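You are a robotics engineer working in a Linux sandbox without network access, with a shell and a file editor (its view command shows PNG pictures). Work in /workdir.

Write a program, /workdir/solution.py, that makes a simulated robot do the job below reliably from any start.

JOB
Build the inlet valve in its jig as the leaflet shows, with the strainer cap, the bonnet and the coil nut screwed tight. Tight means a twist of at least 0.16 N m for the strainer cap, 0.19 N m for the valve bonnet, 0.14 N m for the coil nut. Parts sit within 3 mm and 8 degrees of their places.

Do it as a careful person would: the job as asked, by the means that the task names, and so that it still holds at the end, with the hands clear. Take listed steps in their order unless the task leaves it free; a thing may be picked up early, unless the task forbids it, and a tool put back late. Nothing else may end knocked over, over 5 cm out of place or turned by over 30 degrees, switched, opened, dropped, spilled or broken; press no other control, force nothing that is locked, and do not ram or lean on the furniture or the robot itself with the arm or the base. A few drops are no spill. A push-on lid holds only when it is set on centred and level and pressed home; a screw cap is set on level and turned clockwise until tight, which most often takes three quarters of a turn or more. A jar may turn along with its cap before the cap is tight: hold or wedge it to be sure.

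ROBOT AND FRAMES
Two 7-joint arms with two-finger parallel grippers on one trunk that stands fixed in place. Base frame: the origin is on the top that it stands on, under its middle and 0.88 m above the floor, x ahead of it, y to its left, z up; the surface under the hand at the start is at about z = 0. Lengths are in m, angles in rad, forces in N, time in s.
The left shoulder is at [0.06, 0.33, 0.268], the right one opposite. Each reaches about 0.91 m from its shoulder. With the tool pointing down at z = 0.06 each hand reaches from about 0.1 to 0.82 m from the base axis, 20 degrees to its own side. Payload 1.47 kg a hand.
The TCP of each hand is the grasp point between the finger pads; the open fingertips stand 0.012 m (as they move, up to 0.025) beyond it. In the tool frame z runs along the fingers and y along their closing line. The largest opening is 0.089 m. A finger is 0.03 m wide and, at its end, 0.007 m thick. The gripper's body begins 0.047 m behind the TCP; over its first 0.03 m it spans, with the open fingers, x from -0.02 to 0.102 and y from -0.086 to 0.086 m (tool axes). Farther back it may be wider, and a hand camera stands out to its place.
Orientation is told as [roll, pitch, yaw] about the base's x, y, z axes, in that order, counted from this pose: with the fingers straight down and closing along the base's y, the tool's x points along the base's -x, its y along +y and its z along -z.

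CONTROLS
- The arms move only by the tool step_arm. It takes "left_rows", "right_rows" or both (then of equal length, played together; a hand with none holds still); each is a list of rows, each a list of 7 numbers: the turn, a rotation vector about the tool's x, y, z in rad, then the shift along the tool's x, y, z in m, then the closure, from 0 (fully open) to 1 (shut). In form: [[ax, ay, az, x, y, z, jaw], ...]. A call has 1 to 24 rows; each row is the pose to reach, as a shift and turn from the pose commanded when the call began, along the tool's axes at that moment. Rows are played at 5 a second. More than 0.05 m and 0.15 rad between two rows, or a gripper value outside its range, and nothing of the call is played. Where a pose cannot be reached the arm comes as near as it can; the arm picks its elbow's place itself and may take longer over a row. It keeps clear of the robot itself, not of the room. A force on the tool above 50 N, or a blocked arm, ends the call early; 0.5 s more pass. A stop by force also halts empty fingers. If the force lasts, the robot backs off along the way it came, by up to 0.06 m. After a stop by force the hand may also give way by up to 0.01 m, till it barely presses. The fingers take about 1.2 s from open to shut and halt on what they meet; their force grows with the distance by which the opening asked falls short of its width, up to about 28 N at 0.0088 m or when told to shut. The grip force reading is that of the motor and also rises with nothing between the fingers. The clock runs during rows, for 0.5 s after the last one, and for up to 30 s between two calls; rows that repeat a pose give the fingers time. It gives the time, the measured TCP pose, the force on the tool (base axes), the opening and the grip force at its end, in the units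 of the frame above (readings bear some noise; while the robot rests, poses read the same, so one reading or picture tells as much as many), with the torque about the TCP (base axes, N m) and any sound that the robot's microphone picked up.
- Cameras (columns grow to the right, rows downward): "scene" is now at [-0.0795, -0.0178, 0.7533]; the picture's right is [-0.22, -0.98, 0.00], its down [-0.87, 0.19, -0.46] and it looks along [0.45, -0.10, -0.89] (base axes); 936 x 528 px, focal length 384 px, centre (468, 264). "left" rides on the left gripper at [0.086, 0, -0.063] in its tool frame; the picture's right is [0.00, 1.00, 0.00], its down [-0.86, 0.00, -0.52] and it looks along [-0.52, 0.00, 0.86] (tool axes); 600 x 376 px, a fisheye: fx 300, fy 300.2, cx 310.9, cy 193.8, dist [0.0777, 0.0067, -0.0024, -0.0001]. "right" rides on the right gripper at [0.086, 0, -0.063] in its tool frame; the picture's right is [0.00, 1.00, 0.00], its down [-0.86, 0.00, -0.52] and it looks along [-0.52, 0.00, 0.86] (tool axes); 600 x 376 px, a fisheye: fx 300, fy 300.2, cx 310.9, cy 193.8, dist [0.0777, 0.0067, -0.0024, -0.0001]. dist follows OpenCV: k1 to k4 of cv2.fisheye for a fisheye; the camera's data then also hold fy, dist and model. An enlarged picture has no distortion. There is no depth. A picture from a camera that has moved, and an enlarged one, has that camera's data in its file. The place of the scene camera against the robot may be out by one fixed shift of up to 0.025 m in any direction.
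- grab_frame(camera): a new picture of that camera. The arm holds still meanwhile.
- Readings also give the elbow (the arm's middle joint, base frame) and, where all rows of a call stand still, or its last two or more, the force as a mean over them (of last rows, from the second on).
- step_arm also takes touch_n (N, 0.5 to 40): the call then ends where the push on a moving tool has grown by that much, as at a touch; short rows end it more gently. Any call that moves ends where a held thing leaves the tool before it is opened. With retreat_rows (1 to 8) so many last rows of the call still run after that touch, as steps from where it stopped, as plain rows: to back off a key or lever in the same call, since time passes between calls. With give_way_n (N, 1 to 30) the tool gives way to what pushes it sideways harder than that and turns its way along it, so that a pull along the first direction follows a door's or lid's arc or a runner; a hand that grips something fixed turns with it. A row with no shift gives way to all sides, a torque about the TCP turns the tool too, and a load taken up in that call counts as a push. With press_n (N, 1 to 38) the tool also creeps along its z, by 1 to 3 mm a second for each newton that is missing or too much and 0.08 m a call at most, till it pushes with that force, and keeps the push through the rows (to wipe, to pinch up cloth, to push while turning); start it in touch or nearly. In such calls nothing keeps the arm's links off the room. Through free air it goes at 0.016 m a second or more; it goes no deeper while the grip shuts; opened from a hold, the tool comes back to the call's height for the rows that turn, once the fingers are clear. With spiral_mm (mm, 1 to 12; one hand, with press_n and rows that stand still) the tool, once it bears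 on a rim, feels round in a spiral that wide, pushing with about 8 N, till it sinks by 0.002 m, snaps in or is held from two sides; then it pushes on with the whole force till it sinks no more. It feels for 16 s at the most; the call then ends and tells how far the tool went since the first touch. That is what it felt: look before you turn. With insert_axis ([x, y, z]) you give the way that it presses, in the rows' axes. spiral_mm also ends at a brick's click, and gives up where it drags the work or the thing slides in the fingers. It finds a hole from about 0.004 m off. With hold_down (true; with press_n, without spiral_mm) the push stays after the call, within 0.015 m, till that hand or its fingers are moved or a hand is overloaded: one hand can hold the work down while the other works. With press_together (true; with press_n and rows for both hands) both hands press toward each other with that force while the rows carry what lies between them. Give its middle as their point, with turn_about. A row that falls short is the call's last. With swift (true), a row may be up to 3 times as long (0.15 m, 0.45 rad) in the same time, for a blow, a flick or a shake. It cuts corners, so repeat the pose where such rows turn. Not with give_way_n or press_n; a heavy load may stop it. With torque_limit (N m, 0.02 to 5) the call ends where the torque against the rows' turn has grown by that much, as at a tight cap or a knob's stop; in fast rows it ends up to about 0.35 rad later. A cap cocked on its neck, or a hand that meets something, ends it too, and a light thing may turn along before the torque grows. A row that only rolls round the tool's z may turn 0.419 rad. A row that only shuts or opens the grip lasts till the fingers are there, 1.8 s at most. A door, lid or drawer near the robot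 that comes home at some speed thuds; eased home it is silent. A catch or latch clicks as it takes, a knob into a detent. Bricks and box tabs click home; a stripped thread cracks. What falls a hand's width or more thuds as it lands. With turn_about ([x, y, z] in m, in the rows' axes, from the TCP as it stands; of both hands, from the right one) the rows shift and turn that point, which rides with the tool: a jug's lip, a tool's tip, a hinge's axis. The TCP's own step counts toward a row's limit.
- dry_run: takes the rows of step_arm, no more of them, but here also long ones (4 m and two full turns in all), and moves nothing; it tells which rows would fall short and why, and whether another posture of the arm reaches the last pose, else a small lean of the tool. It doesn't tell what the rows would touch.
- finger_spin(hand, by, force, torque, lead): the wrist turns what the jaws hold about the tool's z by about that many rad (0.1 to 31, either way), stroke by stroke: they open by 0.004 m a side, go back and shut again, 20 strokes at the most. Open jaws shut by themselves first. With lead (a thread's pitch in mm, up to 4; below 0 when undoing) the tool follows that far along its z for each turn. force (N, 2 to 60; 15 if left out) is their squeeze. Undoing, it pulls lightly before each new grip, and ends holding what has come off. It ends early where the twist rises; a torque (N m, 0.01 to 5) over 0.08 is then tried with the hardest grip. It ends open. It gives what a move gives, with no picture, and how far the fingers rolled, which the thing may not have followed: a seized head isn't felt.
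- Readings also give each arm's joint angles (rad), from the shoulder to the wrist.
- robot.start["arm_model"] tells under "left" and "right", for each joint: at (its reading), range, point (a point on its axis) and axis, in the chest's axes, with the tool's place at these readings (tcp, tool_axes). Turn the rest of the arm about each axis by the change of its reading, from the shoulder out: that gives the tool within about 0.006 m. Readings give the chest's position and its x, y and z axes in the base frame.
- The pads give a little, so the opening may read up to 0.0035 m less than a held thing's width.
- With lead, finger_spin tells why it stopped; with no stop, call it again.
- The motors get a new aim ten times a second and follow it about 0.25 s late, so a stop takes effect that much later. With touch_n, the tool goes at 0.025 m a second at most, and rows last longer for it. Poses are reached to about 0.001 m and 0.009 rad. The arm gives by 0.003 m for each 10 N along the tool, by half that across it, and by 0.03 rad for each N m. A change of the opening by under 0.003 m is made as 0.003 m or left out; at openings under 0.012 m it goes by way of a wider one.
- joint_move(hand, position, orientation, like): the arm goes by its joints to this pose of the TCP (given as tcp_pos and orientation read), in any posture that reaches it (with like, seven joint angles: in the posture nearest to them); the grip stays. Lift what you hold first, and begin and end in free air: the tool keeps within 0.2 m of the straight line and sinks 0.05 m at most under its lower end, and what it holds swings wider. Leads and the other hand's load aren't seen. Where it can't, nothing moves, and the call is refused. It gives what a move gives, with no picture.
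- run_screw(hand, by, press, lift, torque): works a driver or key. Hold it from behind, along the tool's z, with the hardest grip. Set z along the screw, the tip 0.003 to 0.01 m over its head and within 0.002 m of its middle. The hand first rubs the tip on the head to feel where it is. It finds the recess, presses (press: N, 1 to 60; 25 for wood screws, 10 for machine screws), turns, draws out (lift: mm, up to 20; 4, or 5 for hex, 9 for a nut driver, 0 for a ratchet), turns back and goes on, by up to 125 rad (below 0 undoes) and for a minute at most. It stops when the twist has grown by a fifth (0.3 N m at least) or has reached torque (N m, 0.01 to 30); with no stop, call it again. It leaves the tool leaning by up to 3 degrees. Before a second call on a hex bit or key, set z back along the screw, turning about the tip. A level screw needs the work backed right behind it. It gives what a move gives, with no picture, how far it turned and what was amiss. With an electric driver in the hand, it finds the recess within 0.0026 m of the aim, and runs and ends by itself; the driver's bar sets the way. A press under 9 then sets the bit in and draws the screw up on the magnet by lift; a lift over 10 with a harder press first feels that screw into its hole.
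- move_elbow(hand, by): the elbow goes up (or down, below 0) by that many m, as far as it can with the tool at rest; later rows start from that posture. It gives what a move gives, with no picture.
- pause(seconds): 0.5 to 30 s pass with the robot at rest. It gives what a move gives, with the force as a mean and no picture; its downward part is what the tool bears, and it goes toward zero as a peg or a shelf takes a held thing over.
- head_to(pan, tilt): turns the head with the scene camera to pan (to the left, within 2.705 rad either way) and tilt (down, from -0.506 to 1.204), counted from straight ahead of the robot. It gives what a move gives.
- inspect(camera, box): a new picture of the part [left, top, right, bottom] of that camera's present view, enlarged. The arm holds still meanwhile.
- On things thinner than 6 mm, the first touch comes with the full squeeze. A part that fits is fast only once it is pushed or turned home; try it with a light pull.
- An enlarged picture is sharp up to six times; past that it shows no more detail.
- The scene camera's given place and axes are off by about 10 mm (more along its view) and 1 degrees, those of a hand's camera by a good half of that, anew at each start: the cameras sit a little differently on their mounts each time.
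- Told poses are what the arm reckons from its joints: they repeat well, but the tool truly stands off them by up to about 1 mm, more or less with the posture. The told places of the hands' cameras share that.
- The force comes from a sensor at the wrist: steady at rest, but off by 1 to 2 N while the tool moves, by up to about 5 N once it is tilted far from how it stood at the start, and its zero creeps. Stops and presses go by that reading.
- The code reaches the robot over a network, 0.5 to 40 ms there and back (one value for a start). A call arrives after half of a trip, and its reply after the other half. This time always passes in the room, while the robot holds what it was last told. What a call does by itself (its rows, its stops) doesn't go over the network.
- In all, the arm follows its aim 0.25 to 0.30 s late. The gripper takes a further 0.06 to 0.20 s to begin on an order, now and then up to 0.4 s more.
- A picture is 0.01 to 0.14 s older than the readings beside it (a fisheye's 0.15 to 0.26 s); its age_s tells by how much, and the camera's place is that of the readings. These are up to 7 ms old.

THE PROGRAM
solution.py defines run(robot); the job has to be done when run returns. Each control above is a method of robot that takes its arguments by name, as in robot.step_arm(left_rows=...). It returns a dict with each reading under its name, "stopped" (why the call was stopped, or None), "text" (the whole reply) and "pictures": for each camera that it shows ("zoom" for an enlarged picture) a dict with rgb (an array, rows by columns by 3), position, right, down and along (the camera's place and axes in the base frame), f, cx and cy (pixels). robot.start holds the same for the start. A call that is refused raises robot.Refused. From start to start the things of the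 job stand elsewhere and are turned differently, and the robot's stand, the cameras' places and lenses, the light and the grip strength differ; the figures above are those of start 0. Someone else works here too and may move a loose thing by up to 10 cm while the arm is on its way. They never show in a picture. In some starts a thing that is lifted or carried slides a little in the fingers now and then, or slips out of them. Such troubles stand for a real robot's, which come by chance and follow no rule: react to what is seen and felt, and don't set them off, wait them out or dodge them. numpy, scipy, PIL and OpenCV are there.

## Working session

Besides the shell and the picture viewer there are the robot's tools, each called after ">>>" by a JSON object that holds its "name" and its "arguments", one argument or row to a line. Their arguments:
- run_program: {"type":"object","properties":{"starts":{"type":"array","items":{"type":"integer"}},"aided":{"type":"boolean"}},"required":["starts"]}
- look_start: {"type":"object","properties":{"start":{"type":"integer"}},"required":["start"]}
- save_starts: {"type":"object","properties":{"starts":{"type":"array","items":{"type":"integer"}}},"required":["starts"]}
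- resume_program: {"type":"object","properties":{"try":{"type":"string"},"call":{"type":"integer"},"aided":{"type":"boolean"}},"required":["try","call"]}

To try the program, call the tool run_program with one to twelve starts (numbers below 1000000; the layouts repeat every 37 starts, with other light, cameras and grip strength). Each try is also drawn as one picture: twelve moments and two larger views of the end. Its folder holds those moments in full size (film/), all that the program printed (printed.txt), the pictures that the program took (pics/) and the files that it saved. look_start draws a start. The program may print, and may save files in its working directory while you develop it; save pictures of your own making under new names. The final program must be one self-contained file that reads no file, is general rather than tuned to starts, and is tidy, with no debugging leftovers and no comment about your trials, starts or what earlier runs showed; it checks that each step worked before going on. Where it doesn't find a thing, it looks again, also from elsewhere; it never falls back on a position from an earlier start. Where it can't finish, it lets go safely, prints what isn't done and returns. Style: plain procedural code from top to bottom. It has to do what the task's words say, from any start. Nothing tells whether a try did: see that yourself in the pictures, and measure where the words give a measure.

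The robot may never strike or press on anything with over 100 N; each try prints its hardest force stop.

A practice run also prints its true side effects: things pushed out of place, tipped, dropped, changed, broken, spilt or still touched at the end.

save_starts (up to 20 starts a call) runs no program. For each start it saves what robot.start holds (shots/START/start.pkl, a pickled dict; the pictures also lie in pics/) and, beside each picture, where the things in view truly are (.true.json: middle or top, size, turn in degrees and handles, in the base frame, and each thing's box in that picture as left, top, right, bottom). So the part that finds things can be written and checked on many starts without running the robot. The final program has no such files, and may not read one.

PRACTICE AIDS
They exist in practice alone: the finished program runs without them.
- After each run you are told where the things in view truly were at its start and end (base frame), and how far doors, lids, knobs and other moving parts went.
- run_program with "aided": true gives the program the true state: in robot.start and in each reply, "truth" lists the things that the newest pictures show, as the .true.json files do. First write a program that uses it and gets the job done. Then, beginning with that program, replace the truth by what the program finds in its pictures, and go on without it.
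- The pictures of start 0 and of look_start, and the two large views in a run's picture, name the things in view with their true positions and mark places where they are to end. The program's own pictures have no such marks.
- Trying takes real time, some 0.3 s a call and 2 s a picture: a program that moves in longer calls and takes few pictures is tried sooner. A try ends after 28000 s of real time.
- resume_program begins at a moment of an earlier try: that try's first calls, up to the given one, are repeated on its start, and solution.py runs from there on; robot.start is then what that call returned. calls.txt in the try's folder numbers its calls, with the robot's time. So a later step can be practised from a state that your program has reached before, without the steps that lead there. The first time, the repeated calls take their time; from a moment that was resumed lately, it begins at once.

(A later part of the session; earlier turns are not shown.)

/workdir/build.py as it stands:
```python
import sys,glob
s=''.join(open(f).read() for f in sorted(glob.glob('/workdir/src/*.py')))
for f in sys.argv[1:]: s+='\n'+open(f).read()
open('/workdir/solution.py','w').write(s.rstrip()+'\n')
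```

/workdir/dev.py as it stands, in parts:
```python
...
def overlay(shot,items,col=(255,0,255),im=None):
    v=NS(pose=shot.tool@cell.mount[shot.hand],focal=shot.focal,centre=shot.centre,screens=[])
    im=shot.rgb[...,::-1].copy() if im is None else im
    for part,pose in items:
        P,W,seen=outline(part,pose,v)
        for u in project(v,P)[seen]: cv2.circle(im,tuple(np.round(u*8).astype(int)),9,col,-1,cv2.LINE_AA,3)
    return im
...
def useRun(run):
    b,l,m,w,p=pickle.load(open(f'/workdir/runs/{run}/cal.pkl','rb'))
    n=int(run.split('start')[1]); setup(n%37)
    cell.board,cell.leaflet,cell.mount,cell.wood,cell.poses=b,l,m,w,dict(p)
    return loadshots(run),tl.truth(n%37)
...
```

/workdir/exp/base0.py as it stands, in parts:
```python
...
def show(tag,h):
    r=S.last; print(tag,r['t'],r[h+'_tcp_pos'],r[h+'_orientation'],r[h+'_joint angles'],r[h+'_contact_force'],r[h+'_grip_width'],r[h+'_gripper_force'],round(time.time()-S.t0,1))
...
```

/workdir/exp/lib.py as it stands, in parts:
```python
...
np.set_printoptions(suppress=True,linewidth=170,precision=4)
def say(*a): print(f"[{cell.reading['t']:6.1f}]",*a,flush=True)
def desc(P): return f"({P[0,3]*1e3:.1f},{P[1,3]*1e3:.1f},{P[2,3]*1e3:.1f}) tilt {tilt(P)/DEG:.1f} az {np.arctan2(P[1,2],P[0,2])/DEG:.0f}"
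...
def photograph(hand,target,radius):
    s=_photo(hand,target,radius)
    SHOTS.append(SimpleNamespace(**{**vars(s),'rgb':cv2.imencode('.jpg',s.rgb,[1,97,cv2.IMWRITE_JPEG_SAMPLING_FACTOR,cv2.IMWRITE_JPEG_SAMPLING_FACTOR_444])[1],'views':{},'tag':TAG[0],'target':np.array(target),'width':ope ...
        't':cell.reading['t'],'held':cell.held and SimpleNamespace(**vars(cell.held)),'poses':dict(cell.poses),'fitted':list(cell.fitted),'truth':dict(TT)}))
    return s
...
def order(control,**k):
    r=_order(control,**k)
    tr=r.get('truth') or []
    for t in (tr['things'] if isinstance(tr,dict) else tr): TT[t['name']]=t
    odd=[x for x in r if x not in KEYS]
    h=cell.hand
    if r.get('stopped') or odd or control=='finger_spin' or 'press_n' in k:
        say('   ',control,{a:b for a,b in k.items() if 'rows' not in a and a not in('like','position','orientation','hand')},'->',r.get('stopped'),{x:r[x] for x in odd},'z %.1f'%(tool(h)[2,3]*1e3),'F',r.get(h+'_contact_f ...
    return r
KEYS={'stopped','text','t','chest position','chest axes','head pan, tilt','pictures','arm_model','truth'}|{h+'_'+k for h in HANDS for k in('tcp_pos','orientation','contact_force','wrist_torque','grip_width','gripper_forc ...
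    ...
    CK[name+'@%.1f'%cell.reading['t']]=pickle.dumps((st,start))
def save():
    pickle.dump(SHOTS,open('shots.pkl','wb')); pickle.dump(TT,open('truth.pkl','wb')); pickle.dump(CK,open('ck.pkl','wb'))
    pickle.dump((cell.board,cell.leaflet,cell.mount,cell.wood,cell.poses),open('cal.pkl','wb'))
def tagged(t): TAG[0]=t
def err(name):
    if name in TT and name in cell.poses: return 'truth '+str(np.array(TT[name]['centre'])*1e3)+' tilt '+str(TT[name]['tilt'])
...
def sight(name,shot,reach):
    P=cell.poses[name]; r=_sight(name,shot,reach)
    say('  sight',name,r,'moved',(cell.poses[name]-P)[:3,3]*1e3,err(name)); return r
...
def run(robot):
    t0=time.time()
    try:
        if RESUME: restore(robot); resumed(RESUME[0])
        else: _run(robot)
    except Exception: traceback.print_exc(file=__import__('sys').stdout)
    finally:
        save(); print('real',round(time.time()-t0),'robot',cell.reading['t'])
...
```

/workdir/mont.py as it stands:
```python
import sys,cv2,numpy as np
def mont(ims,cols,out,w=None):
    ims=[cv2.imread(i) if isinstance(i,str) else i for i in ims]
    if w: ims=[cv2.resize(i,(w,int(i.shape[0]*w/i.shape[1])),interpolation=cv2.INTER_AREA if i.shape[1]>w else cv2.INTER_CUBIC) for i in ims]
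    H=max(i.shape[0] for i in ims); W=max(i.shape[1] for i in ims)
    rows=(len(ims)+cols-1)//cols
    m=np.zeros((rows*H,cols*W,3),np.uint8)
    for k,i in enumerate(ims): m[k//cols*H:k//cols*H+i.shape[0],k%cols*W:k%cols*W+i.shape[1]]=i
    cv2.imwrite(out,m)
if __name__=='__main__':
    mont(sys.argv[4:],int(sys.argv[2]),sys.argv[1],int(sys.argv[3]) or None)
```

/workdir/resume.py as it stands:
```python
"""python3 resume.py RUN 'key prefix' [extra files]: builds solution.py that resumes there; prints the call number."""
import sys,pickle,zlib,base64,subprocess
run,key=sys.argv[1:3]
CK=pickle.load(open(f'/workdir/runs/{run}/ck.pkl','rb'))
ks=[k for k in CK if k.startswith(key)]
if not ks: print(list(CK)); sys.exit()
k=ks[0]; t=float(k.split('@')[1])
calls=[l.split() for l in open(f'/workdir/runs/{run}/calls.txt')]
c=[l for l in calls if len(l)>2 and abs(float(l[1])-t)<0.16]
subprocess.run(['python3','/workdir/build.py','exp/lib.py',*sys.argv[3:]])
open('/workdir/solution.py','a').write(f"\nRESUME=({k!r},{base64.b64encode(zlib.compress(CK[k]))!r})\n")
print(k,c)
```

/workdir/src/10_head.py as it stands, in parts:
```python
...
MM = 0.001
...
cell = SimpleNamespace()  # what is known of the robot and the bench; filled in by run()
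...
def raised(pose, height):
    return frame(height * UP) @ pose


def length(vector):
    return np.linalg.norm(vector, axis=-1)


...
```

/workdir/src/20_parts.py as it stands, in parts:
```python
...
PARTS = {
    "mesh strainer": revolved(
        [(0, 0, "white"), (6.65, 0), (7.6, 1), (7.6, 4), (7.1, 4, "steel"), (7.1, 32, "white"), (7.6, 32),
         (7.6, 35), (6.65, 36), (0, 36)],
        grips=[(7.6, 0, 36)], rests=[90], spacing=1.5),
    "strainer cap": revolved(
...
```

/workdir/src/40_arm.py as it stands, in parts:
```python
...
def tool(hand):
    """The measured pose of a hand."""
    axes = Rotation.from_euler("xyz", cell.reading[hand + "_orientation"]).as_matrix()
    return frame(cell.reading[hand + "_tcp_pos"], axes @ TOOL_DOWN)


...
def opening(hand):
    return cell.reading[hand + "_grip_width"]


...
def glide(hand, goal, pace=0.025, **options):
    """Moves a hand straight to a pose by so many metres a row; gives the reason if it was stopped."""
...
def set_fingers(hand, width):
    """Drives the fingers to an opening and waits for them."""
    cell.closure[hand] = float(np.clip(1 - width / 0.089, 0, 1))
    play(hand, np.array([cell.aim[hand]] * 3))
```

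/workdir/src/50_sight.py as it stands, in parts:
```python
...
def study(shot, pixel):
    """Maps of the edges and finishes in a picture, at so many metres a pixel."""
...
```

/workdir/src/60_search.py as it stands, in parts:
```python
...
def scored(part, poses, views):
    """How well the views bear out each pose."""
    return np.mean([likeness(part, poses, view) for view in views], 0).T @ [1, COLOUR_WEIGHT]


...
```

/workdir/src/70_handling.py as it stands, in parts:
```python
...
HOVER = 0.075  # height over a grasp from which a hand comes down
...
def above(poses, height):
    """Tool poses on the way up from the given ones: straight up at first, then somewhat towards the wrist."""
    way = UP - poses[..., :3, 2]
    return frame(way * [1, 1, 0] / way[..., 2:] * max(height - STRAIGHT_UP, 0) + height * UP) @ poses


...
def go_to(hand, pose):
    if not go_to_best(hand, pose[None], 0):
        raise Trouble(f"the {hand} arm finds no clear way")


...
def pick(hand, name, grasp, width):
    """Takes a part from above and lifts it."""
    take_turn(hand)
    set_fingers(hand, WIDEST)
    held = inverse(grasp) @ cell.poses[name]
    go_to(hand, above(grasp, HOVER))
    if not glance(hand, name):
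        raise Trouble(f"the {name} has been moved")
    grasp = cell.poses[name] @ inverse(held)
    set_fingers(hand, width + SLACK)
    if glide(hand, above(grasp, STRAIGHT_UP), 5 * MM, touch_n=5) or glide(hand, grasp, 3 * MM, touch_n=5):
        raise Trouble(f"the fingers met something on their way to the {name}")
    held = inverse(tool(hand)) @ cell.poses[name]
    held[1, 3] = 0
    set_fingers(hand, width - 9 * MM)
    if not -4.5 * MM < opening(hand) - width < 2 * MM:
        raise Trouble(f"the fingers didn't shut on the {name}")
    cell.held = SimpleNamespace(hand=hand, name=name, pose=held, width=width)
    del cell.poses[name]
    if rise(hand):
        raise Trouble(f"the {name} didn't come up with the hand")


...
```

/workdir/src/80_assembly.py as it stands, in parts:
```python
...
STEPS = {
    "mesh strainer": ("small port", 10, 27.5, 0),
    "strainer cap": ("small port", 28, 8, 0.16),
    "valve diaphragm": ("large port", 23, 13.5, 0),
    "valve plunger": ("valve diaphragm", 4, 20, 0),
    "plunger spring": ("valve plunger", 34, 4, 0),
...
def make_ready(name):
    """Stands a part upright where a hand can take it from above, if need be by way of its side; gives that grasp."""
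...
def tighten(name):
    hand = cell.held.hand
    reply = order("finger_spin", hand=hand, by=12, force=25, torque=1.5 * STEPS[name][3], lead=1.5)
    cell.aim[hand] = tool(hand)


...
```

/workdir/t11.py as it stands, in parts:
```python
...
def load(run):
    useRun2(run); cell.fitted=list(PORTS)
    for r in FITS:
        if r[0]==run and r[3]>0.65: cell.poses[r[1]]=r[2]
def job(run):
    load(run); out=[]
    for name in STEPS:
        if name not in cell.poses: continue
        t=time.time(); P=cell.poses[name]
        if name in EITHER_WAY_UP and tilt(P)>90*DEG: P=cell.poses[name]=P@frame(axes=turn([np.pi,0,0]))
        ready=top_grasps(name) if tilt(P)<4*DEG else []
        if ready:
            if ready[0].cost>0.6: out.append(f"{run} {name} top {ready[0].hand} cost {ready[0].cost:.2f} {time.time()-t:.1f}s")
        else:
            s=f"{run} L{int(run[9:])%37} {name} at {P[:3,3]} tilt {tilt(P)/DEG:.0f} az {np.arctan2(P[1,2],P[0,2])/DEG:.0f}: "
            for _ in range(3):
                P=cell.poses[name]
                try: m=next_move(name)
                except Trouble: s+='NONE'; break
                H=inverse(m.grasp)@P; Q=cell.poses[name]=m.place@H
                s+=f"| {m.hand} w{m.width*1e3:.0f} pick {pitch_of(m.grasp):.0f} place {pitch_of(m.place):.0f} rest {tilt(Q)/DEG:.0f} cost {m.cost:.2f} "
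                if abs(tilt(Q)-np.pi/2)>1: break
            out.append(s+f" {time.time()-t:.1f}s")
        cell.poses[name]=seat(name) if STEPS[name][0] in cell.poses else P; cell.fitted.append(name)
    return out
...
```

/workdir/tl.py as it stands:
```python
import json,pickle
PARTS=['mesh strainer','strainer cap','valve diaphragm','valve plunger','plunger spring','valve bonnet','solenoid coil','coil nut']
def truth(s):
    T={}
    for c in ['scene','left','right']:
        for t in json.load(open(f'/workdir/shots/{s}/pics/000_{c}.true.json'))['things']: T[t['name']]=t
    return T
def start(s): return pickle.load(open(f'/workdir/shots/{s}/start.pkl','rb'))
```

View /workdir/runs/017_start50/film.png

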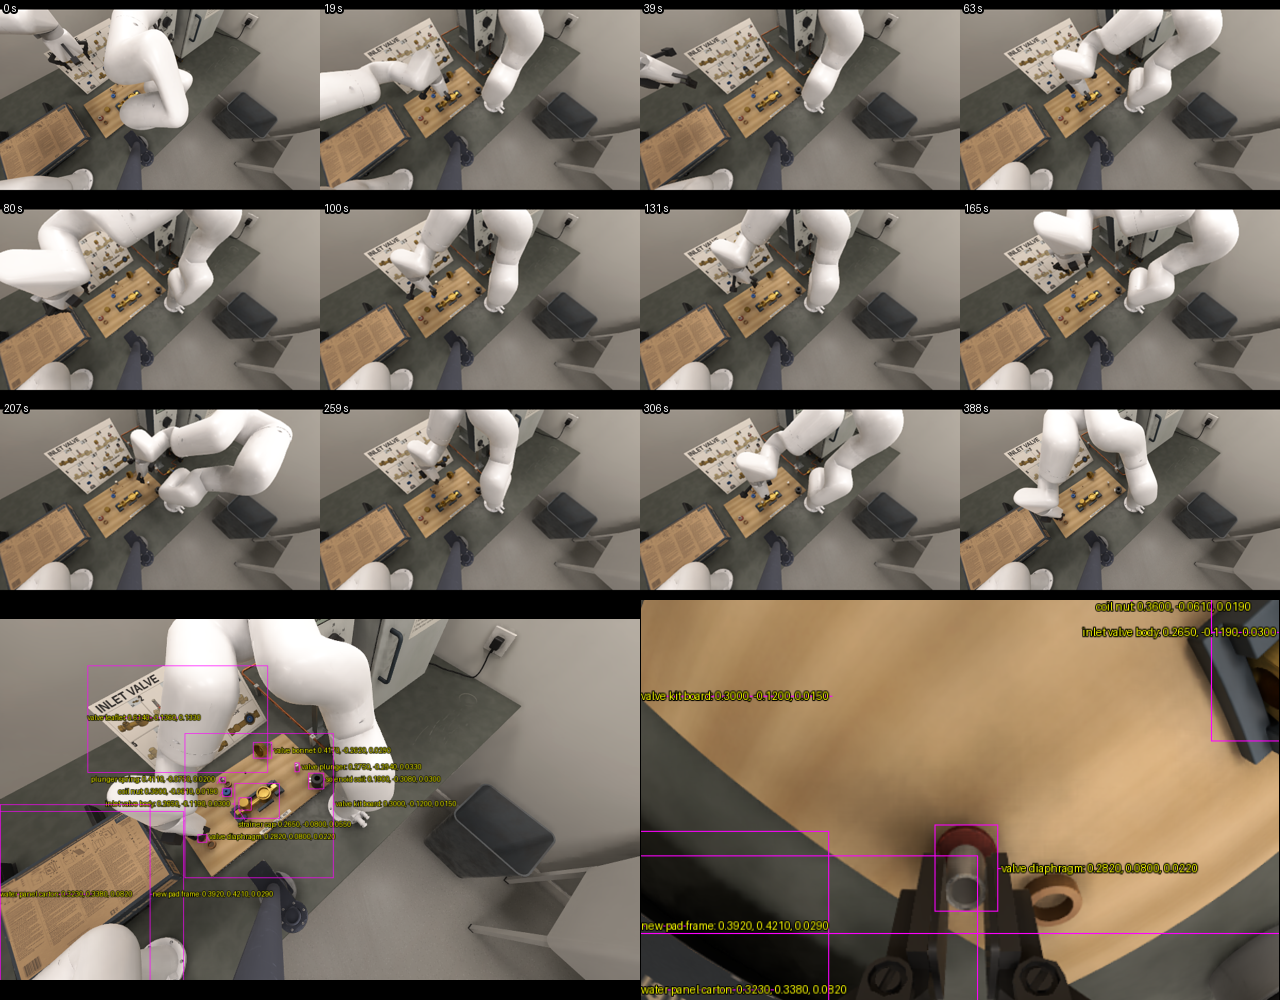

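```bash
cd /workdir; python3 - <<'E'
p='exp/lib.py'; s=open(p).read()
s=s.replace('''def say(*a): print(f"[{cell.reading['t']:6.1f}]",*a,flush=True)''','''LOG=[]
def say(*a): LOG.append(f"[{cell.reading['t']:6.1f}] "+' '.join(map(str,a)))
_print=print
def print(*a): say('PRINT',*a); _print(*a)''')
a=s.index("    odd=[x for x"); b=s.index("KEYS=")
s=s[:a]+'''    odd=[x for x in r if x not in KEYS and not any(w in x for w in('mean force','joints allow','times; it has','stopped in row'))]
    h=k.get('hand') or ('left' if 'left_rows' in k else 'right' if 'right_rows' in k else cell.hand)
    st=r.get('stopped')
    if st or odd or control=='finger_spin' or 'press_n' in k:
        say('   ',control,{a:b for a,b in k.items() if 'rows' not in a and a not in('like','position','orientation','hand')},'->',st and st.replace("the force on the tool changed by as much as was asked; the commanded pose now lies on the row's line, as far along as the tool got",'TOUCH'),{x:r[x] for x in odd if x not in str(st)} or '','xyz',(tool(h)[:3,3]*1e3).round(1),'F',r.get(h+'_contact_force'),'T',r.get(h+'_wrist_torque'),'w %.1f'%(opening(h)*1e3))
    if VERBOSE and control in VERBOSE: say(r['text'])
    return r
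VERBOSE=[]
'''+s[b:]
s=s.replace("def save():\n","def save():\n    open('log.txt','w').write('\\n'.join(LOG)+'\\n')\n")
s=s.replace("traceback.print_exc(file=__import__('sys').stdout)","say(traceback.format_exc()); _print('EXC',traceback.format_exc().strip().split('\\n')[-1])")
open(p,'w').write(s)
E
cat > exp/x1.py <<'E'
VERBOSE=['finger_spin']
def resumed(key):
    h=cell.held.hand
    for i in range(4):
        r=order("finger_spin", hand=h, by=8, force=25, torque=0.24, lead=1.5)
        order('grab_frame',camera=h); say(TT['strainer cap'])
E
python3 resume.py 017_start50 'tighten strainer cap' exp/x1.py
```

```text
tighten strainer cap@313.0 [['203', '313.0', 's', 'step_arm']]
```

>>> {"name": "resume_program", "arguments": {
  "try": "017_start50",
  "call": 203,
  "aided": true
}}

```text
start 50: the program ran to its end; ended at 433 s after 8 calls; force stops 0; side effects: none; picture: runs/018_start50/film.png
truly, at the start (base frame, m): mesh strainer middle [0.424, -0.134, 0.03], turned 45.0 degrees; valve diaphragm middle [0.282, 0.08, 0.022], turned -90.0 degrees; valve plunger middle [0.275, -0.294, 0.033], turned 119.0 degrees; plunger spring middle [0.411, -0.075, 0.02], turned 93.0 degrees; solenoid coil middle [0.19, -0.308, 0.03], turned -43.0 degrees; strainer cap middle [0.301, 0.019, 0.024], turned 174.0 degrees; valve bonnet middle [0.42, -0.261, 0.029], turned -77.0 degrees; coil nut middle [0.36, -0.061, 0.019], turned 160.0 degrees; power switch middle [0.314, -0.445, 0.246], turned to 0.0 degrees (shut 0.0, open 70.0); humidity dial middle [0.315, -0.485, 0.348], turned to 0.0 degrees (shut 0.0, open 270.0); blower switch middle [0.314, -0.525, 0.246], turned to 0.0 degrees (shut 0.0, open 70.0); valve leaflet middle [0.614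, -0.136, 0.133], turned -85.0 degrees; water valve lever middle [0.206, -0.475, 0.065], turned to 0.0 degrees (shut 0.0, open 90.0); valve kit board middle [0.3, -0.12, 0.015], turned -90.0 degrees; inlet valve body middle [0.265, -0.119, 0.03], turned -90.0 degrees; water panel carton middle [0.323, 0.338, 0.082], turned -90.0 degrees
truly, at the end (base frame, m): mesh strainer middle [0.265, -0.081, 0.04], turned 68.0 degrees; valve diaphragm middle [0.282, 0.08, 0.022], turned -90.0 degrees; valve plunger middle [0.275, -0.294, 0.033], turned 119.0 degrees; plunger spring middle [0.411, -0.075, 0.02], turned 93.0 degrees; solenoid coil middle [0.19, -0.308, 0.03], turned -43.0 degrees; strainer cap middle [0.265, -0.081, 0.052], turned -176.0 degrees; valve bonnet middle [0.417, -0.262, 0.029], turned -96.0 degrees; coil nut middle [0.36, -0.061, 0.019], turned 160.0 degrees; inlet valve body middle [0.265, -0.12, 0.03], turned -90.0 degrees; valve kit board middle [0.3, -0.12, 0.015], turned -90.0 degrees; water panel carton middle [0.323, 0.338, 0.082], turned -90.0 degrees; valve leaflet middle [0.614, -0.136, 0.133], turned -85.0 degrees; new pad frame middle [0.392, 0.421, 0.029], turned -92.0 degrees
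truly, parts that move: power switch turns from 0 (shut) to 70 (open) degrees: 0 at the start, 0 to 0 on the way, 0 at the end; humidity dial turns from 0 (shut) to 270 (open) degrees: 0 at the start, 0 to 0 on the way, 0 at the end; blower switch turns from 0 (shut) to 70 (open) degrees: 0 at the start, 0 to 0 on the way, 0 at the end; water valve lever turns from 0 (shut) to 90 (open) degrees: 0 at the start, 0 to 0 on the way, 0 at the end; humidifier door turns from 0 (shut) to 112 (open) degrees: 0.1 at the start, 0.1 to 0.1 on the way, 0.1 at the end
real 164 robot 433.2
```

```bash
cd /workdir; grep -v -E "^(left|chest|head|right_(elbow|orient|joint))" runs/018_start50/log.txt | cut -c1-520
```

```text
[ 344.3]     finger_spin {'by': 8, 'force': 25, 'torque': 0.24, 'lead': 1.5} -> None {'fingers rolled': 7.994, 'strokes': 4} xyz [264.7 -79.7  77.7] F [-0.5, 0.2, 0.4] T [-0.02, -0.08, 0.0] w 47.9
[ 344.3] t: 344.3
right_tcp_pos: [0.2647, -0.0797, 0.0777]
right_contact_force: [-0.5, 0.2, 0.4]
right_mean force: [-0.39, 0.26, -0.02]
right_wrist_torque: [-0.02, -0.08, 0.0]
right_grip_width: 0.0479
right_gripper_force: 0.1
fingers rolled: 7.994
strokes: 4
[ 344.3]     grab_frame {'camera': 'right'} -> None {'taken': ''} xyz [264.7 -79.7  77.7] F None T None w 47.9
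[ 344.3] {'name': 'strainer cap', 'centre': [0.265, -0.08, 0.056], 'size': [0.032, 0.032, 0.024], 'yaw': 76.0, 'tilt': 0, 'foot_top_z': [0.044, 0.068]}
[ 376.5]     finger_spin {'by': 8, 'force': 25, 'torque': 0.24, 'lead': 1.5} -> None {'fingers rolled': 7.994, 'strokes': 4} xyz [264.5 -81.   75.6] F [-0.4, 0.1, 0.7] T [-0.01, -0.06, 0.0] w 47.9
[ 376.5] t: 376.5
right_tcp_pos: [0.2645, -0.081, 0.0756]
right_contact_force: [-0.4, 0.1, 0.7]
right_mean force: [-0.44, 0.32, 0.66]
right_wrist_torque: [-0.01, -0.06, 0.0]
right_grip_width: 0.0479
right_gripper_force: 0.0
fingers rolled: 7.994
strokes: 4
[ 376.5]     grab_frame {'camera': 'right'} -> None {'taken': ''} xyz [264.5 -81.   75.6] F None T None w 47.9
[ 376.5] {'name': 'strainer cap', 'centre': [0.264, -0.08, 0.054], 'size': [0.032, 0.032, 0.024], 'yaw': -20.0, 'tilt': 0, 'foot_top_z': [0.042, 0.066]}
[ 416.9]     finger_spin {'by': 8, 'force': 25, 'torque': 0.24, 'lead': 1.5} -> None {'fingers rolled': 7.994, 'strokes': 4} xyz [265.3 -80.9  74. ] F [-0.8, 0.5, 0.5] T [-0.07, -0.11, 0.01] w 47.6
[ 416.9] t: 416.9
right_tcp_pos: [0.2653, -0.0809, 0.074]
right_contact_force: [-0.8, 0.5, 0.5]
right_mean force: [-0.72, 0.12, 0.66]
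right_wrist_torque: [-0.07, -0.11, 0.01]
right_grip_width: 0.0476
right_gripper_force: 0.1
fingers rolled: 7.994
strokes: 4
[ 416.9]     grab_frame {'camera': 'right'} -> None {'taken': ''} xyz [265.3 -80.9  74. ] F None T None w 47.6
[ 416.9] {'name': 'strainer cap', 'centre': [0.265, -0.081, 0.053], 'size': [0.032, 0.032, 0.024], 'yaw': -116.0, 'tilt': 0, 'foot_top_z': [0.041, 0.065]}
[ 433.2]     finger_spin {'by': 8, 'force': 25, 'torque': 0.24, 'lead': 1.5} -> the twist at the wrist rose to the torque asked for {'fingers rolled': 1.169, 'strokes': 3} xyz [265.9 -80.3  73.2] F [-0.4, 0.3, 0.5] T [-0.04, -0.06, 0.01] w 47.6
[ 433.2] t: 433.2
right_tcp_pos: [0.2659, -0.0803, 0.0732]
right_contact_force: [-0.4, 0.3, 0.5]
right_mean force: [-0.69, 0.31, 0.61]
right_wrist_torque: [-0.04, -0.06, 0.01]
right_grip_width: 0.0476
right_gripper_force: 0.0
fingers rolled: 1.169
strokes: 3
stopped: the twist at the wrist rose to the torque asked for
[ 433.2]     grab_frame {'camera': 'right'} -> None {'taken': ''} xyz [265.9 -80.3  73.2] F None T None w 47.6
[ 433.2] {'name': 'strainer cap', 'centre': [0.265, -0.081, 0.052], 'size': [0.032, 0.032, 0.024], 'yaw': -176.0, 'tilt': 0, 'foot_top_z': [0.04, 0.064]}
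```

```bash
cd /workdir; python3 - <<'E'
p='src/70_handling.py'; s=open(p).read()
s=s.replace("if not -4.5 * MM < opening(hand) - width < 2 * MM:","if not -7.5 * MM < opening(hand) - width < 2 * MM:")
open(p,'w').write(s)
p='src/80_assembly.py'; s=open(p).read()
s=s.replace('''    reply = order("finger_spin", hand=hand, by=12, force=25, torque=1.5 * STEPS[name][3], lead=1.5)
    cell.aim[hand] = tool(hand)
''','''    for _ in range(3):
        reply = order("finger_spin", hand=hand, by=20, force=25, torque=1.5 * STEPS[name][3], lead=1.5)
        cell.aim[hand] = tool(hand)
        if reply["stopped"]:
            break
''')
open(p,'w').write(s)
E
python3 resume.py 017_start50 'valve diaphragm'
```

```text
valve diaphragm@360.3 [['206', '360.3', 's', 'step_arm']]
```

>>> {"name": "resume_program", "arguments": {
  "try": "017_start50",
  "call": 206,
  "aided": true
}}

```text
start 50: the program ran to its end; ended at 391 s after 20 calls; force stops 0; side effects: none; picture: runs/019_start50/film.png
truly, at the start (base frame, m): mesh strainer middle [0.424, -0.134, 0.03], turned 45.0 degrees; valve diaphragm middle [0.282, 0.08, 0.022], turned -90.0 degrees; valve plunger middle [0.275, -0.294, 0.033], turned 119.0 degrees; plunger spring middle [0.411, -0.075, 0.02], turned 93.0 degrees; solenoid coil middle [0.19, -0.308, 0.03], turned -43.0 degrees; strainer cap middle [0.301, 0.019, 0.024], turned 174.0 degrees; valve bonnet middle [0.42, -0.261, 0.029], turned -77.0 degrees; coil nut middle [0.36, -0.061, 0.019], turned 160.0 degrees; power switch middle [0.314, -0.445, 0.246], turned to 0.0 degrees (shut 0.0, open 70.0); humidity dial middle [0.315, -0.485, 0.348], turned to 0.0 degrees (shut 0.0, open 270.0); blower switch middle [0.314, -0.525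, 0.246], turned to 0.0 degrees (shut 0.0, open 70.0); valve leaflet middle [0.614, -0.136, 0.133], turned -85.0 degrees; water valve lever middle [0.206, -0.475, 0.065], turned to 0.0 degrees (shut 0.0, open 90.0); valve kit board middle [0.3, -0.12, 0.015], turned -90.0 degrees; inlet valve body middle [0.265, -0.119, 0.03], turned -90.0 degrees; water panel carton middle [0.323, 0.338, 0.082], turned -90.0 degrees
truly, at the end (base frame, m): valve diaphragm middle [0.243, -0.111, 0.037], turned -110.0 degrees; valve plunger middle [0.275, -0.294, 0.033], turned 119.0 degrees; plunger spring middle [0.411, -0.075, 0.02], turned 93.0 degrees; solenoid coil middle [0.19, -0.308, 0.03], turned -43.0 degrees; strainer cap middle [0.265, -0.08, 0.055], turned -153.0 degrees; valve bonnet middle [0.417, -0.262, 0.029], turned -96.0 degrees; coil nut middle [0.36, -0.061, 0.019], turned 160.0 degrees; inlet valve body middle [0.265, -0.119, 0.03], turned -90.0 degrees; valve kit board middle [0.3, -0.12, 0.015], turned -90.0 degrees; water panel carton middle [0.323, 0.338, 0.082], turned -90.0 degrees; carton flap middle [0.323, 0.512, 0.081], turned to -0.0 degrees (shut 0.0, open 170.0); valve leaflet middle [0.614, -0.136, 0.133], turned -85.0 degrees; water valve lever middle [0.206, -0.475, 0.065], turned to 0.0 degrees (shut 0.0, open 90.0); new pad frame middle [0.392, 0.421, 0.029], turned -92.0 degrees
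truly, parts that move: power switch turns from 0 (shut) to 70 (open) degrees: 0 at the start, 0 to 0 on the way, 0 at the end; humidity dial turns from 0 (shut) to 270 (open) degrees: 0 at the start, 0 to 0 on the way, 0 at the end; blower switch turns from 0 (shut) to 70 (open) degrees: 0 at the start, 0 to 0 on the way, 0 at the end; water valve lever turns from 0 (shut) to 90 (open) degrees: 0 at the start, 0 to 0 on the way, 0 at the end; carton flap turns from 0 (shut) to 170 (open) degrees: -0 at the start, -0 to -0 on the way, -0 at the end
EXC <run_path>.Trouble: stopped (right hand): the held thing left the tool; the commanded pose is now the measured one
real 28 robot 391.4
```

```bash
cd /workdir; cat runs/019_start50/log.txt | cut -c1-320 | head -14; tail -8 runs/019_start50/calls.txt
```

```text
[ 360.3] ===== valve diaphragm
[ 371.5] measure valve diaphragm (282.1,79.5,22.0) tilt 0.0 az -90 truth [282.  80.  22.] tilt 0
[ 371.5] pick right valve diaphragm pitch 0 w 18.4
[ 378.5]   sight valve diaphragm True moved [0.1882 0.2101 0.    ] truth [282.  80.  22.] tilt 0
[ 389.7]   picked w 13.6 grip 15.9 held [ 0.3216  0.     28.8006] F [-0.4, 0.3, 0.5]
[ 391.4]     joint_move {} -> stopped (right hand): the held thing left the tool; the commanded pose is now the measured one  xyz [ 249.6 -109.9  135.8] F [-0.3, 0.4, 0.8] T [-0.08, -0.04, 0.0] w 8.0
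[ 391.4] Traceback (most recent call last):
  File "solution.py", line 1527, in run
    if RESUME: restore(robot); resumed(RESUME[0])
                               ~~~~~~~^^^^^^^^^^^
  File "solution.py", line 1540, in resumed
    for name in names[first:]: fit(name)
                               ~~~^^^^^^
  File "solution.py", line 1485, in g
219 378.5 s pause
220 378.5 s inspect
221 380.6 s step_arm
222 383.9 s step_arm
223 385.7 s step_arm
224 387.5 s step_arm
225 389.7 s step_arm
226 391.4 s joint_move
```

View /workdir/runs/019_start50/film.png

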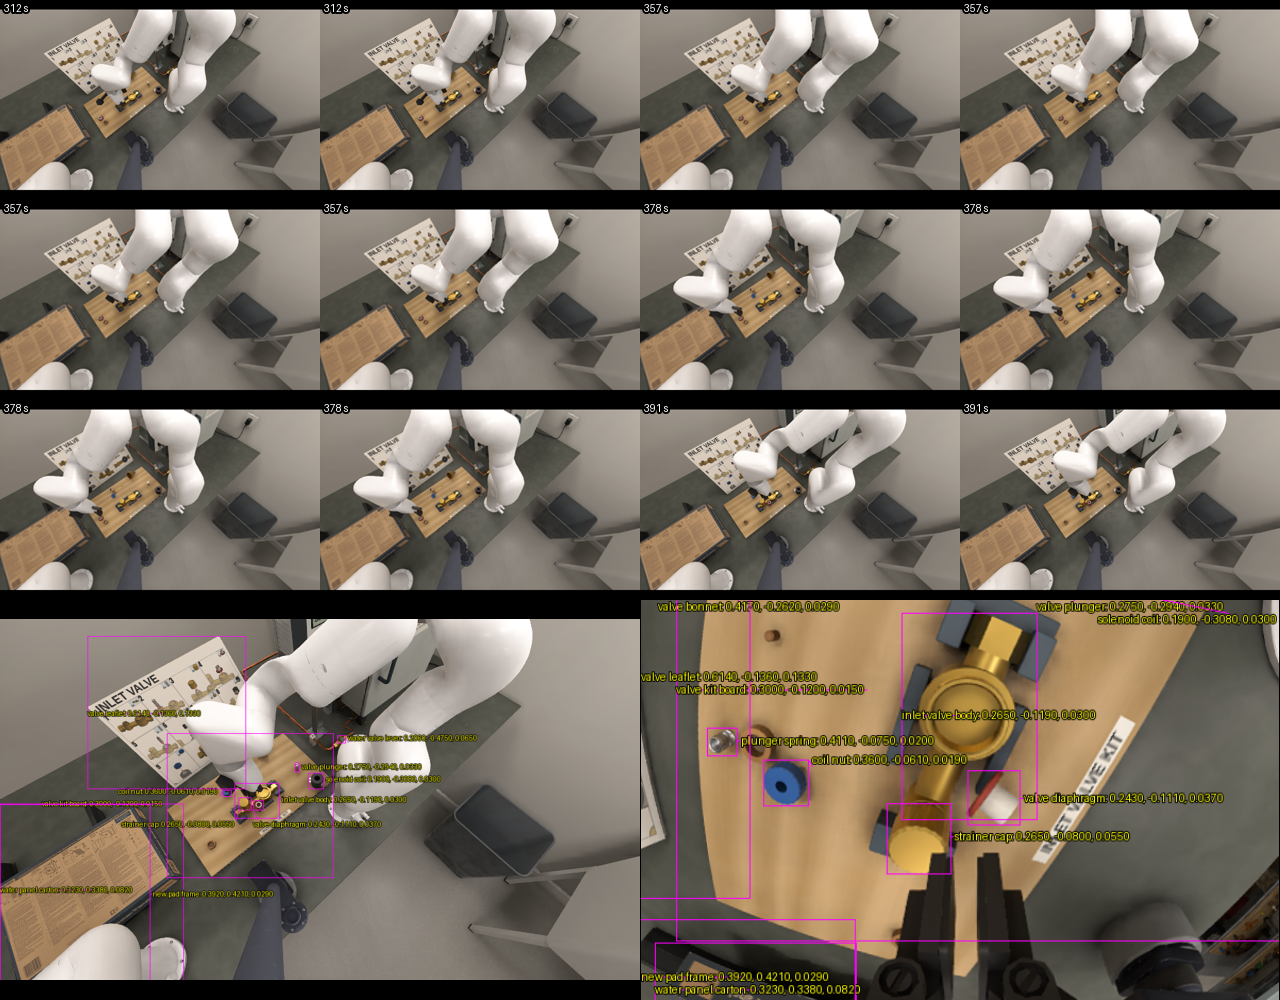

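```bash
cd /workdir; cat > exp/x1.py <<'E'
def resumed(key):
    name='valve diaphragm'; h='right'
    move=make_ready(name); grasp=move.grasp; width=move.width
    go_to(h,above(grasp,HOVER)); set_fingers(h,0.03)
    for dz in (0,-4*MM):
        glide(h,raised(grasp,dz),5*MM)
        for w in (22,18,15,12,9,5):
            set_fingers(h,w*MM); order('pause',seconds=0.5)
            say('dz',dz,'asked',w,'w',opening(h)*1e3,'grip',cell.reading[h+'_gripper_force'],'F',cell.reading[h+'_contact_force'])
            if w in(22,15,9): photograph(h,cell.poses[name][:3,3],0.03)
        set_fingers(h,0.03)
E
python3 resume.py 017_start50 'valve diaphragm' exp/x1.py; cat show.py | head -20
```

```text
valve diaphragm@360.3 [['206', '360.3', 's', 'step_arm']]
import sys,pickle,cv2
from mont import mont
S=pickle.load(open(sys.argv[1]+'/shots.pkl','rb'))
if len(sys.argv)==2: print([(i,s['tag']) for i,s in enumerate(S)]); sys.exit()
ims=[]
for i in map(int,sys.argv[4:]):
    im=S[i]['rgb'][...,::-1].copy(); cv2.putText(im,str(i),(5,30),0,1,(255,0,255),2); ims.append(im)
mont(ims,int(sys.argv[2]),'pics/a.png',int(sys.argv[3]))
```

>>> {"name": "resume_program", "arguments": {
  "try": "017_start50",
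  "call": 206
}}

```text
start 50: the program ran to its end; ended at 403 s after 37 calls; force stops 0; side effects: none; picture: runs/020_start50/film.png
truly, at the start (base frame, m): mesh strainer middle [0.424, -0.134, 0.03], turned 45.0 degrees; valve diaphragm middle [0.282, 0.08, 0.022], turned -90.0 degrees; valve plunger middle [0.275, -0.294, 0.033], turned 119.0 degrees; plunger spring middle [0.411, -0.075, 0.02], turned 93.0 degrees; solenoid coil middle [0.19, -0.308, 0.03], turned -43.0 degrees; strainer cap middle [0.301, 0.019, 0.024], turned 174.0 degrees; valve bonnet middle [0.42, -0.261, 0.029], turned -77.0 degrees; coil nut middle [0.36, -0.061, 0.019], turned 160.0 degrees; power switch middle [0.314, -0.445, 0.246], turned to 0.0 degrees (shut 0.0, open 70.0); humidity dial middle [0.315, -0.485, 0.348], turned to 0.0 degrees (shut 0.0, open 270.0); blower switch middle [0.314, -0.525, 0.246], turned to 0.0 degrees (shut 0.0, open 70.0); valve leaflet middle [0.614, -0.136, 0.133], turned -85.0 degrees; water valve lever middle [0.206, -0.475, 0.065], turned to 0.0 degrees (shut 0.0, open 90.0); valve kit board middle [0.3, -0.12, 0.015], turned -90.0 degrees; inlet valve body middle [0.265, -0.119, 0.03], turned -90.0 degrees; water panel carton middle [0.323, 0.338, 0.082], turned -90.0 degrees
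truly, at the end (base frame, m): valve diaphragm middle [0.282, 0.08, 0.022], turned -90.0 degrees; valve plunger middle [0.275, -0.294, 0.033], turned 119.0 degrees; plunger spring middle [0.411, -0.075, 0.02], turned 93.0 degrees; solenoid coil middle [0.19, -0.308, 0.03], turned -43.0 degrees; strainer cap middle [0.265, -0.08, 0.055], turned -153.0 degrees; valve bonnet middle [0.417, -0.262, 0.029], turned -96.0 degrees; coil nut middle [0.36, -0.061, 0.019], turned 160.0 degrees; valve kit board middle [0.3, -0.12, 0.015], turned -90.0 degrees; inlet valve body middle [0.265, -0.119, 0.03], turned -90.0 degrees; water panel carton middle [0.323, 0.338, 0.082], turned -90.0 degrees; new pad frame middle [0.392, 0.421, 0.029], turned -92.0 degrees; carton flap middle [0.323, 0.512, 0.081], turned to -0.0 degrees (shut 0.0, open 170.0); valve leaflet middle [0.614, -0.136, 0.133], turned -85.0 degrees
truly, parts that move: power switch turns from 0 (shut) to 70 (open) degrees: 0 at the start, 0 to 0 on the way, 0 at the end; humidity dial turns from 0 (shut) to 270 (open) degrees: 0 at the start, 0 to 0 on the way, 0 at the end; blower switch turns from 0 (shut) to 70 (open) degrees: 0 at the start, 0 to 0 on the way, 0 at the end; water valve lever turns from 0 (shut) to 90 (open) degrees: 0 at the start, 0 to 0 on the way, 0 at the end; carton flap turns from 0 (shut) to 170 (open) degrees: -0 at the start, -0 to -0 on the way, -0 at the end
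real 63 robot 402.9
```

```bash
cd /workdir; cat > show.py <<'E'
"""python3 show.py RUN [cols width idx...]"""
import sys,pickle,cv2
from mont import mont
S=pickle.load(open('runs/'+sys.argv[1]+'/shots.pkl','rb'))
if len(sys.argv)==2: print([(i,s.tag,s.t) for i,s in enumerate(S)]); sys.exit()
ims=[]
for i in map(int,sys.argv[4:]):
    im=cv2.imdecode(S[i].rgb,1)[...,::-1].copy(); cv2.putText(im,f'{i} {S[i].tag}',(5,30),0,0.9,(255,0,255),2); ims.append(im)
mont(ims,int(sys.argv[2]),'pics/a.png',int(sys.argv[3]))
E
cat runs/020_start50/log.txt | cut -c1-200; python3 show.py 020_start50 3 420 0 1 2 3 4 5
```

```text
[ 372.7] dz 0 asked 22 w 21.9 grip 0.0 F [-0.1, -0.3, 1.1]
[ 375.1] dz 0 asked 18 w 18.0 grip 0.0 F [-0.2, -0.1, 0.9]
[ 377.3] dz 0 asked 15 w 15.100000000000001 grip 1.4 F [-0.2, 0.1, 1.3]
[ 379.7] dz 0 asked 12 w 13.6 grip 7.3 F [-0.4, -0.3, 0.8]
[ 382.0] dz 0 asked 9 w 13.899999999999999 grip 18.1 F [-0.4, -0.2, 1.2]
[ 384.2] dz 0 asked 5 w 13.6 grip 18.0 F [-0.3, -0.2, 0.9]
[ 389.4] dz -0.004 asked 22 w 22.4 grip 0.1 F [-0.5, 0.3, 0.8]
[ 391.8] dz -0.004 asked 18 w 18.4 grip 0.1 F [-0.2, 0.3, 0.7]
[ 393.9] dz -0.004 asked 15 w 15.100000000000001 grip 1.6 F [-0.2, 0.3, 1.8]
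[ 396.3] dz -0.004 asked 12 w 13.6 grip 7.1 F [-0.5, 0.5, 1.1]
[ 398.7] dz -0.004 asked 9 w 13.899999999999999 grip 17.5 F [-0.6, 0.2, 0.8]
[ 400.9] dz -0.004 asked 5 w 13.6 grip 17.2 F [-0.7, 0.5, 0.6]
```

View /workdir/pics/a.png

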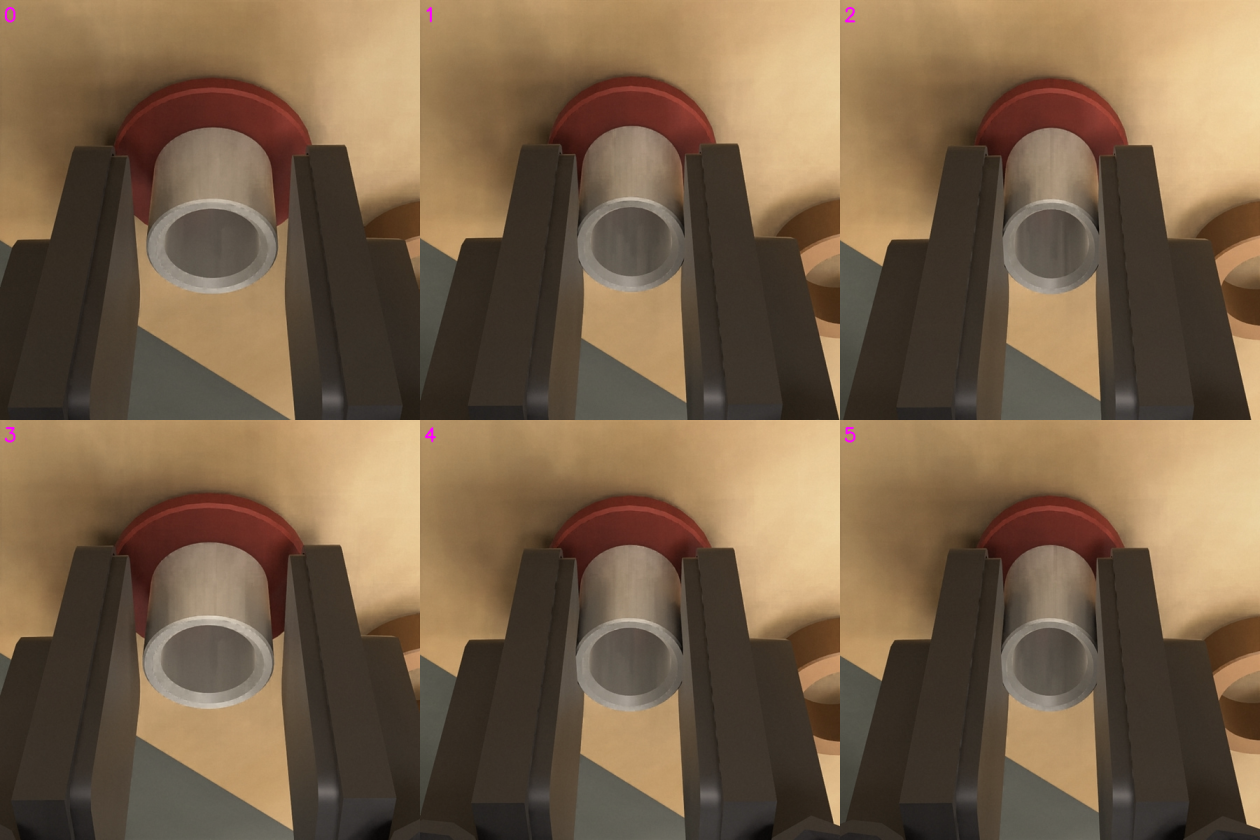

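```bash
cd /workdir; python3 resume.py 017_start42 'valve diaphragm'
```

```text
valve diaphragm@369.4 [['208', '369.4', 's', 'step_arm']]
```

>>> {"name": "resume_program", "arguments": {
  "try": "017_start42",
  "call": 208,
  "aided": true
}}

```text
start 42: the program ran to its end; ended at 490 s after 69 calls; force stops 0; side effects: none; picture: runs/021_start42/film.png
truly, at the start (base frame, m): mesh strainer middle [0.318, -0.2, 0.03], turned 105.0 degrees; valve diaphragm middle [0.426, -0.164, 0.022], turned 32.0 degrees; valve plunger middle [0.173, -0.233, 0.033], turned 14.0 degrees; plunger spring middle [0.433, -0.084, 0.02], turned -136.0 degrees; solenoid coil middle [0.344, -0.344, 0.03], turned 139.0 degrees; strainer cap middle [0.308, 0.01, 0.024], turned 126.0 degrees; valve bonnet middle [0.209, -0.087, 0.029], turned 62.0 degrees; coil nut middle [0.42, -0.244, 0.019], turned 20.0 degrees; humidity dial middle [0.315, -0.485, 0.348], turned to 0.0 degrees (shut 0.0, open 270.0); power switch middle [0.314, -0.445, 0.246], turned to 0.0 degrees (shut 0.0, open 70.0); blower switch middle [0.314, -0.525, 0.246], turned to 0.0 degrees (shut 0.0, open 70.0); valve leaflet middle [0.593, -0.06, 0.133], turned -84.0 degrees; water valve lever middle [0.206, -0.475, 0.065], turned to 0.0 degrees (shut 0.0, open 90.0); inlet valve body middle [0.265, -0.119, 0.03], turned -90.0 degrees; valve kit board middle [0.3, -0.12, 0.015], turned -90.0 degrees; humidifier door middle [0.268, -0.789, 0.297], turned to 0.1 degrees (shut 0.0, open 112.0)
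truly, at the end (base frame, m): mesh strainer middle [0.265, -0.081, 0.04], turned 129.0 degrees; valve diaphragm middle [0.265, -0.148, 0.046], turned 52.0 degrees; valve plunger middle [0.195, -0.24, 0.033], turned -9.0 degrees; plunger spring middle [0.433, -0.084, 0.02], turned -136.0 degrees; solenoid coil middle [0.344, -0.344, 0.03], turned 139.0 degrees; strainer cap middle [0.264, -0.08, 0.055], turned -179.0 degrees; valve bonnet middle [0.207, -0.085, 0.029], turned 81.0 degrees; coil nut middle [0.42, -0.244, 0.019], turned 20.0 degrees; inlet valve body middle [0.264, -0.119, 0.03], turned -90.0 degrees; valve kit board middle [0.3, -0.12, 0.015], turned -90.0 degrees; water valve lever middle [0.206, -0.475, 0.065], turned to 0.0 degrees (shut 0.0, open 90.0); power switch middle [0.314, -0.445, 0.246], turned to 0.0 degrees (shut 0.0, open 70.0); humidity dial middle [0.315, -0.485, 0.348], turned to 0.0 degrees (shut 0.0, open 270.0); blower switch middle [0.314, -0.525, 0.246], turned to 0.0 degrees (shut 0.0, open 70.0); valve leaflet middle [0.593, -0.06, 0.133], turned -84.0 degrees
truly, parts that move: humidity dial turns from 0 (shut) to 270 (open) degrees: 0 at the start, 0 to 0 on the way, 0 at the end; power switch turns from 0 (shut) to 70 (open) degrees: 0 at the start, 0 to 0 on the way, 0 at the end; blower switch turns from 0 (shut) to 70 (open) degrees: 0 at the start, 0 to 0 on the way, 0 at the end; water valve lever turns from 0 (shut) to 90 (open) degrees: 0 at the start, 0 to 0 on the way, 0 at the end; humidifier door turns from 0 (shut) to 112 (open) degrees: 0.1 at the start, 0.1 to 0.1 on the way, 0.1 at the end
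EXC <run_path>.Trouble: the left arm finds no clear way
real 118 robot 490.0
```

```bash
cd /workdir; grep -v -E "^ +(File|~|\^|r=|for|if|else|move|shift|pick|go_to|raise)" runs/021_start42/log.txt | cut -c1-240 | head -40
```

```text
[ 369.4] ===== valve diaphragm
[ 386.0] measure valve diaphragm (426.1,-164.1,22.0) tilt 0.0 az -90 truth [ 426. -164.   22.] tilt 0
[ 386.0] pick right valve diaphragm pitch 0 w 18.4
[ 392.6]   sight valve diaphragm True moved [0.3507 0.0239 0.    ] truth [ 426. -164.   22.] tilt 0
[ 403.8]   picked w 12.4 grip 8.4 held [-0.0415  0.     28.6004] F [-0.2, 0.1, 0.3]
[ 406.3]   sight large port True moved [ 1.6843 -0.0653 -0.    ] 
[ 412.9]     step_arm {'touch_n': 4} -> stopped in row 18 (right hand): TOUCH  xyz [ 266.5 -148.    84.3] F [-0.6, 0.1, 0.4] T [-0.04, -0.03, -0.01] w 12.4
[ 412.9]   lowered, above goal by 10.8
[ 416.6] ===== valve plunger
[ 432.4] measure valve plunger (173.0,-233.0,33.0) tilt 0.0 az -90 truth [ 173. -233.   33.] tilt 0
[ 432.4] shift valve plunger place pitch -15 cost 0.41 to (195.0,-240.0,33.0) tilt 0.0 az -90
[ 432.4] pick left valve plunger pitch -15 w 13.0
[ 451.7]   sight valve plunger True moved [-0.0881 -0.2902  0.    ] truth [ 173. -233.   33.] tilt 0
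[ 463.7]   picked w 12.8 grip 19.2 held [ 4.6509  0.     11.4858] F [-0.7, -0.3, -0.2]
[ 472.5]     step_arm {'touch_n': 3} -> stopped in row 10 (left hand): TOUCH  xyz [ 193.  -240.2   45.1] F [-0.1, -0.1, 0.7] T [0.06, -0.02, -0.03] w 12.8
[ 472.5]   lowered, above goal by 0.2
[ 487.2] measure valve plunger (194.4,-240.3,33.0) tilt 0.0 az -90 truth [ 195. -240.   33.] tilt 0
[ 487.2] pick left valve plunger pitch 0 w 13.0
[ 490.0] Traceback (most recent call last):
<run_path>.Trouble: the left arm finds no clear way
```

```bash
cd /workdir; python3 show.py 021_start42; cat > t13.py <<'E'
from dev import *
import sys
run=sys.argv[1]; S,T=useRun(run); ims=[]
for i in map(int,sys.argv[2:]):
    s=S[i]; name=min(s.poses,key=lambda n:length(s.poses[n][:3,3]-s.target))
    cell.poses=dict(s.poses); cell.fitted=s.fitted; P=cell.poses[name]
    ok=sight(name,s,8*MM); print(name,ok,(cell.poses[name]-P)[:3,3]*1e3,scored(PARTS[name],np.array([P,cell.poses[name]]),[study(s,PARTS[name].size/50)]))
    ims+= [overlay(s,[(PARTS[name],P)]),overlay(s,[(PARTS[name],cell.poses[name])])]
mont(ims,2,'pics/a.png',600)
E
python3 t13.py 021_start42 4
```

```text
[(0, 'm:valve diaphragm', 376.8), (1, 'm:valve diaphragm', 381.1), (2, 'm:valve diaphragm', 386.0), (3, 'p:valve diaphragm', 392.6), (4, 'i:valve diaphragm', 406.3), (5, 'i:valve diaphragm', 406.3), (6, 'm:valve plunger', 419.5), (7, 'm:valve plunger', 425.4), (8, 'm:valve plunger', 432.4), (9, 'p:valve plunger', 451.7), (10, 'm:valve plunger', 477.9), (11, 'm:valve plunger', 481.7), (12, 'm:valve plunger', 487.2)]
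large port True [ 1.6773 -0.0637 -0.    ] [0.8713 0.7171]
```

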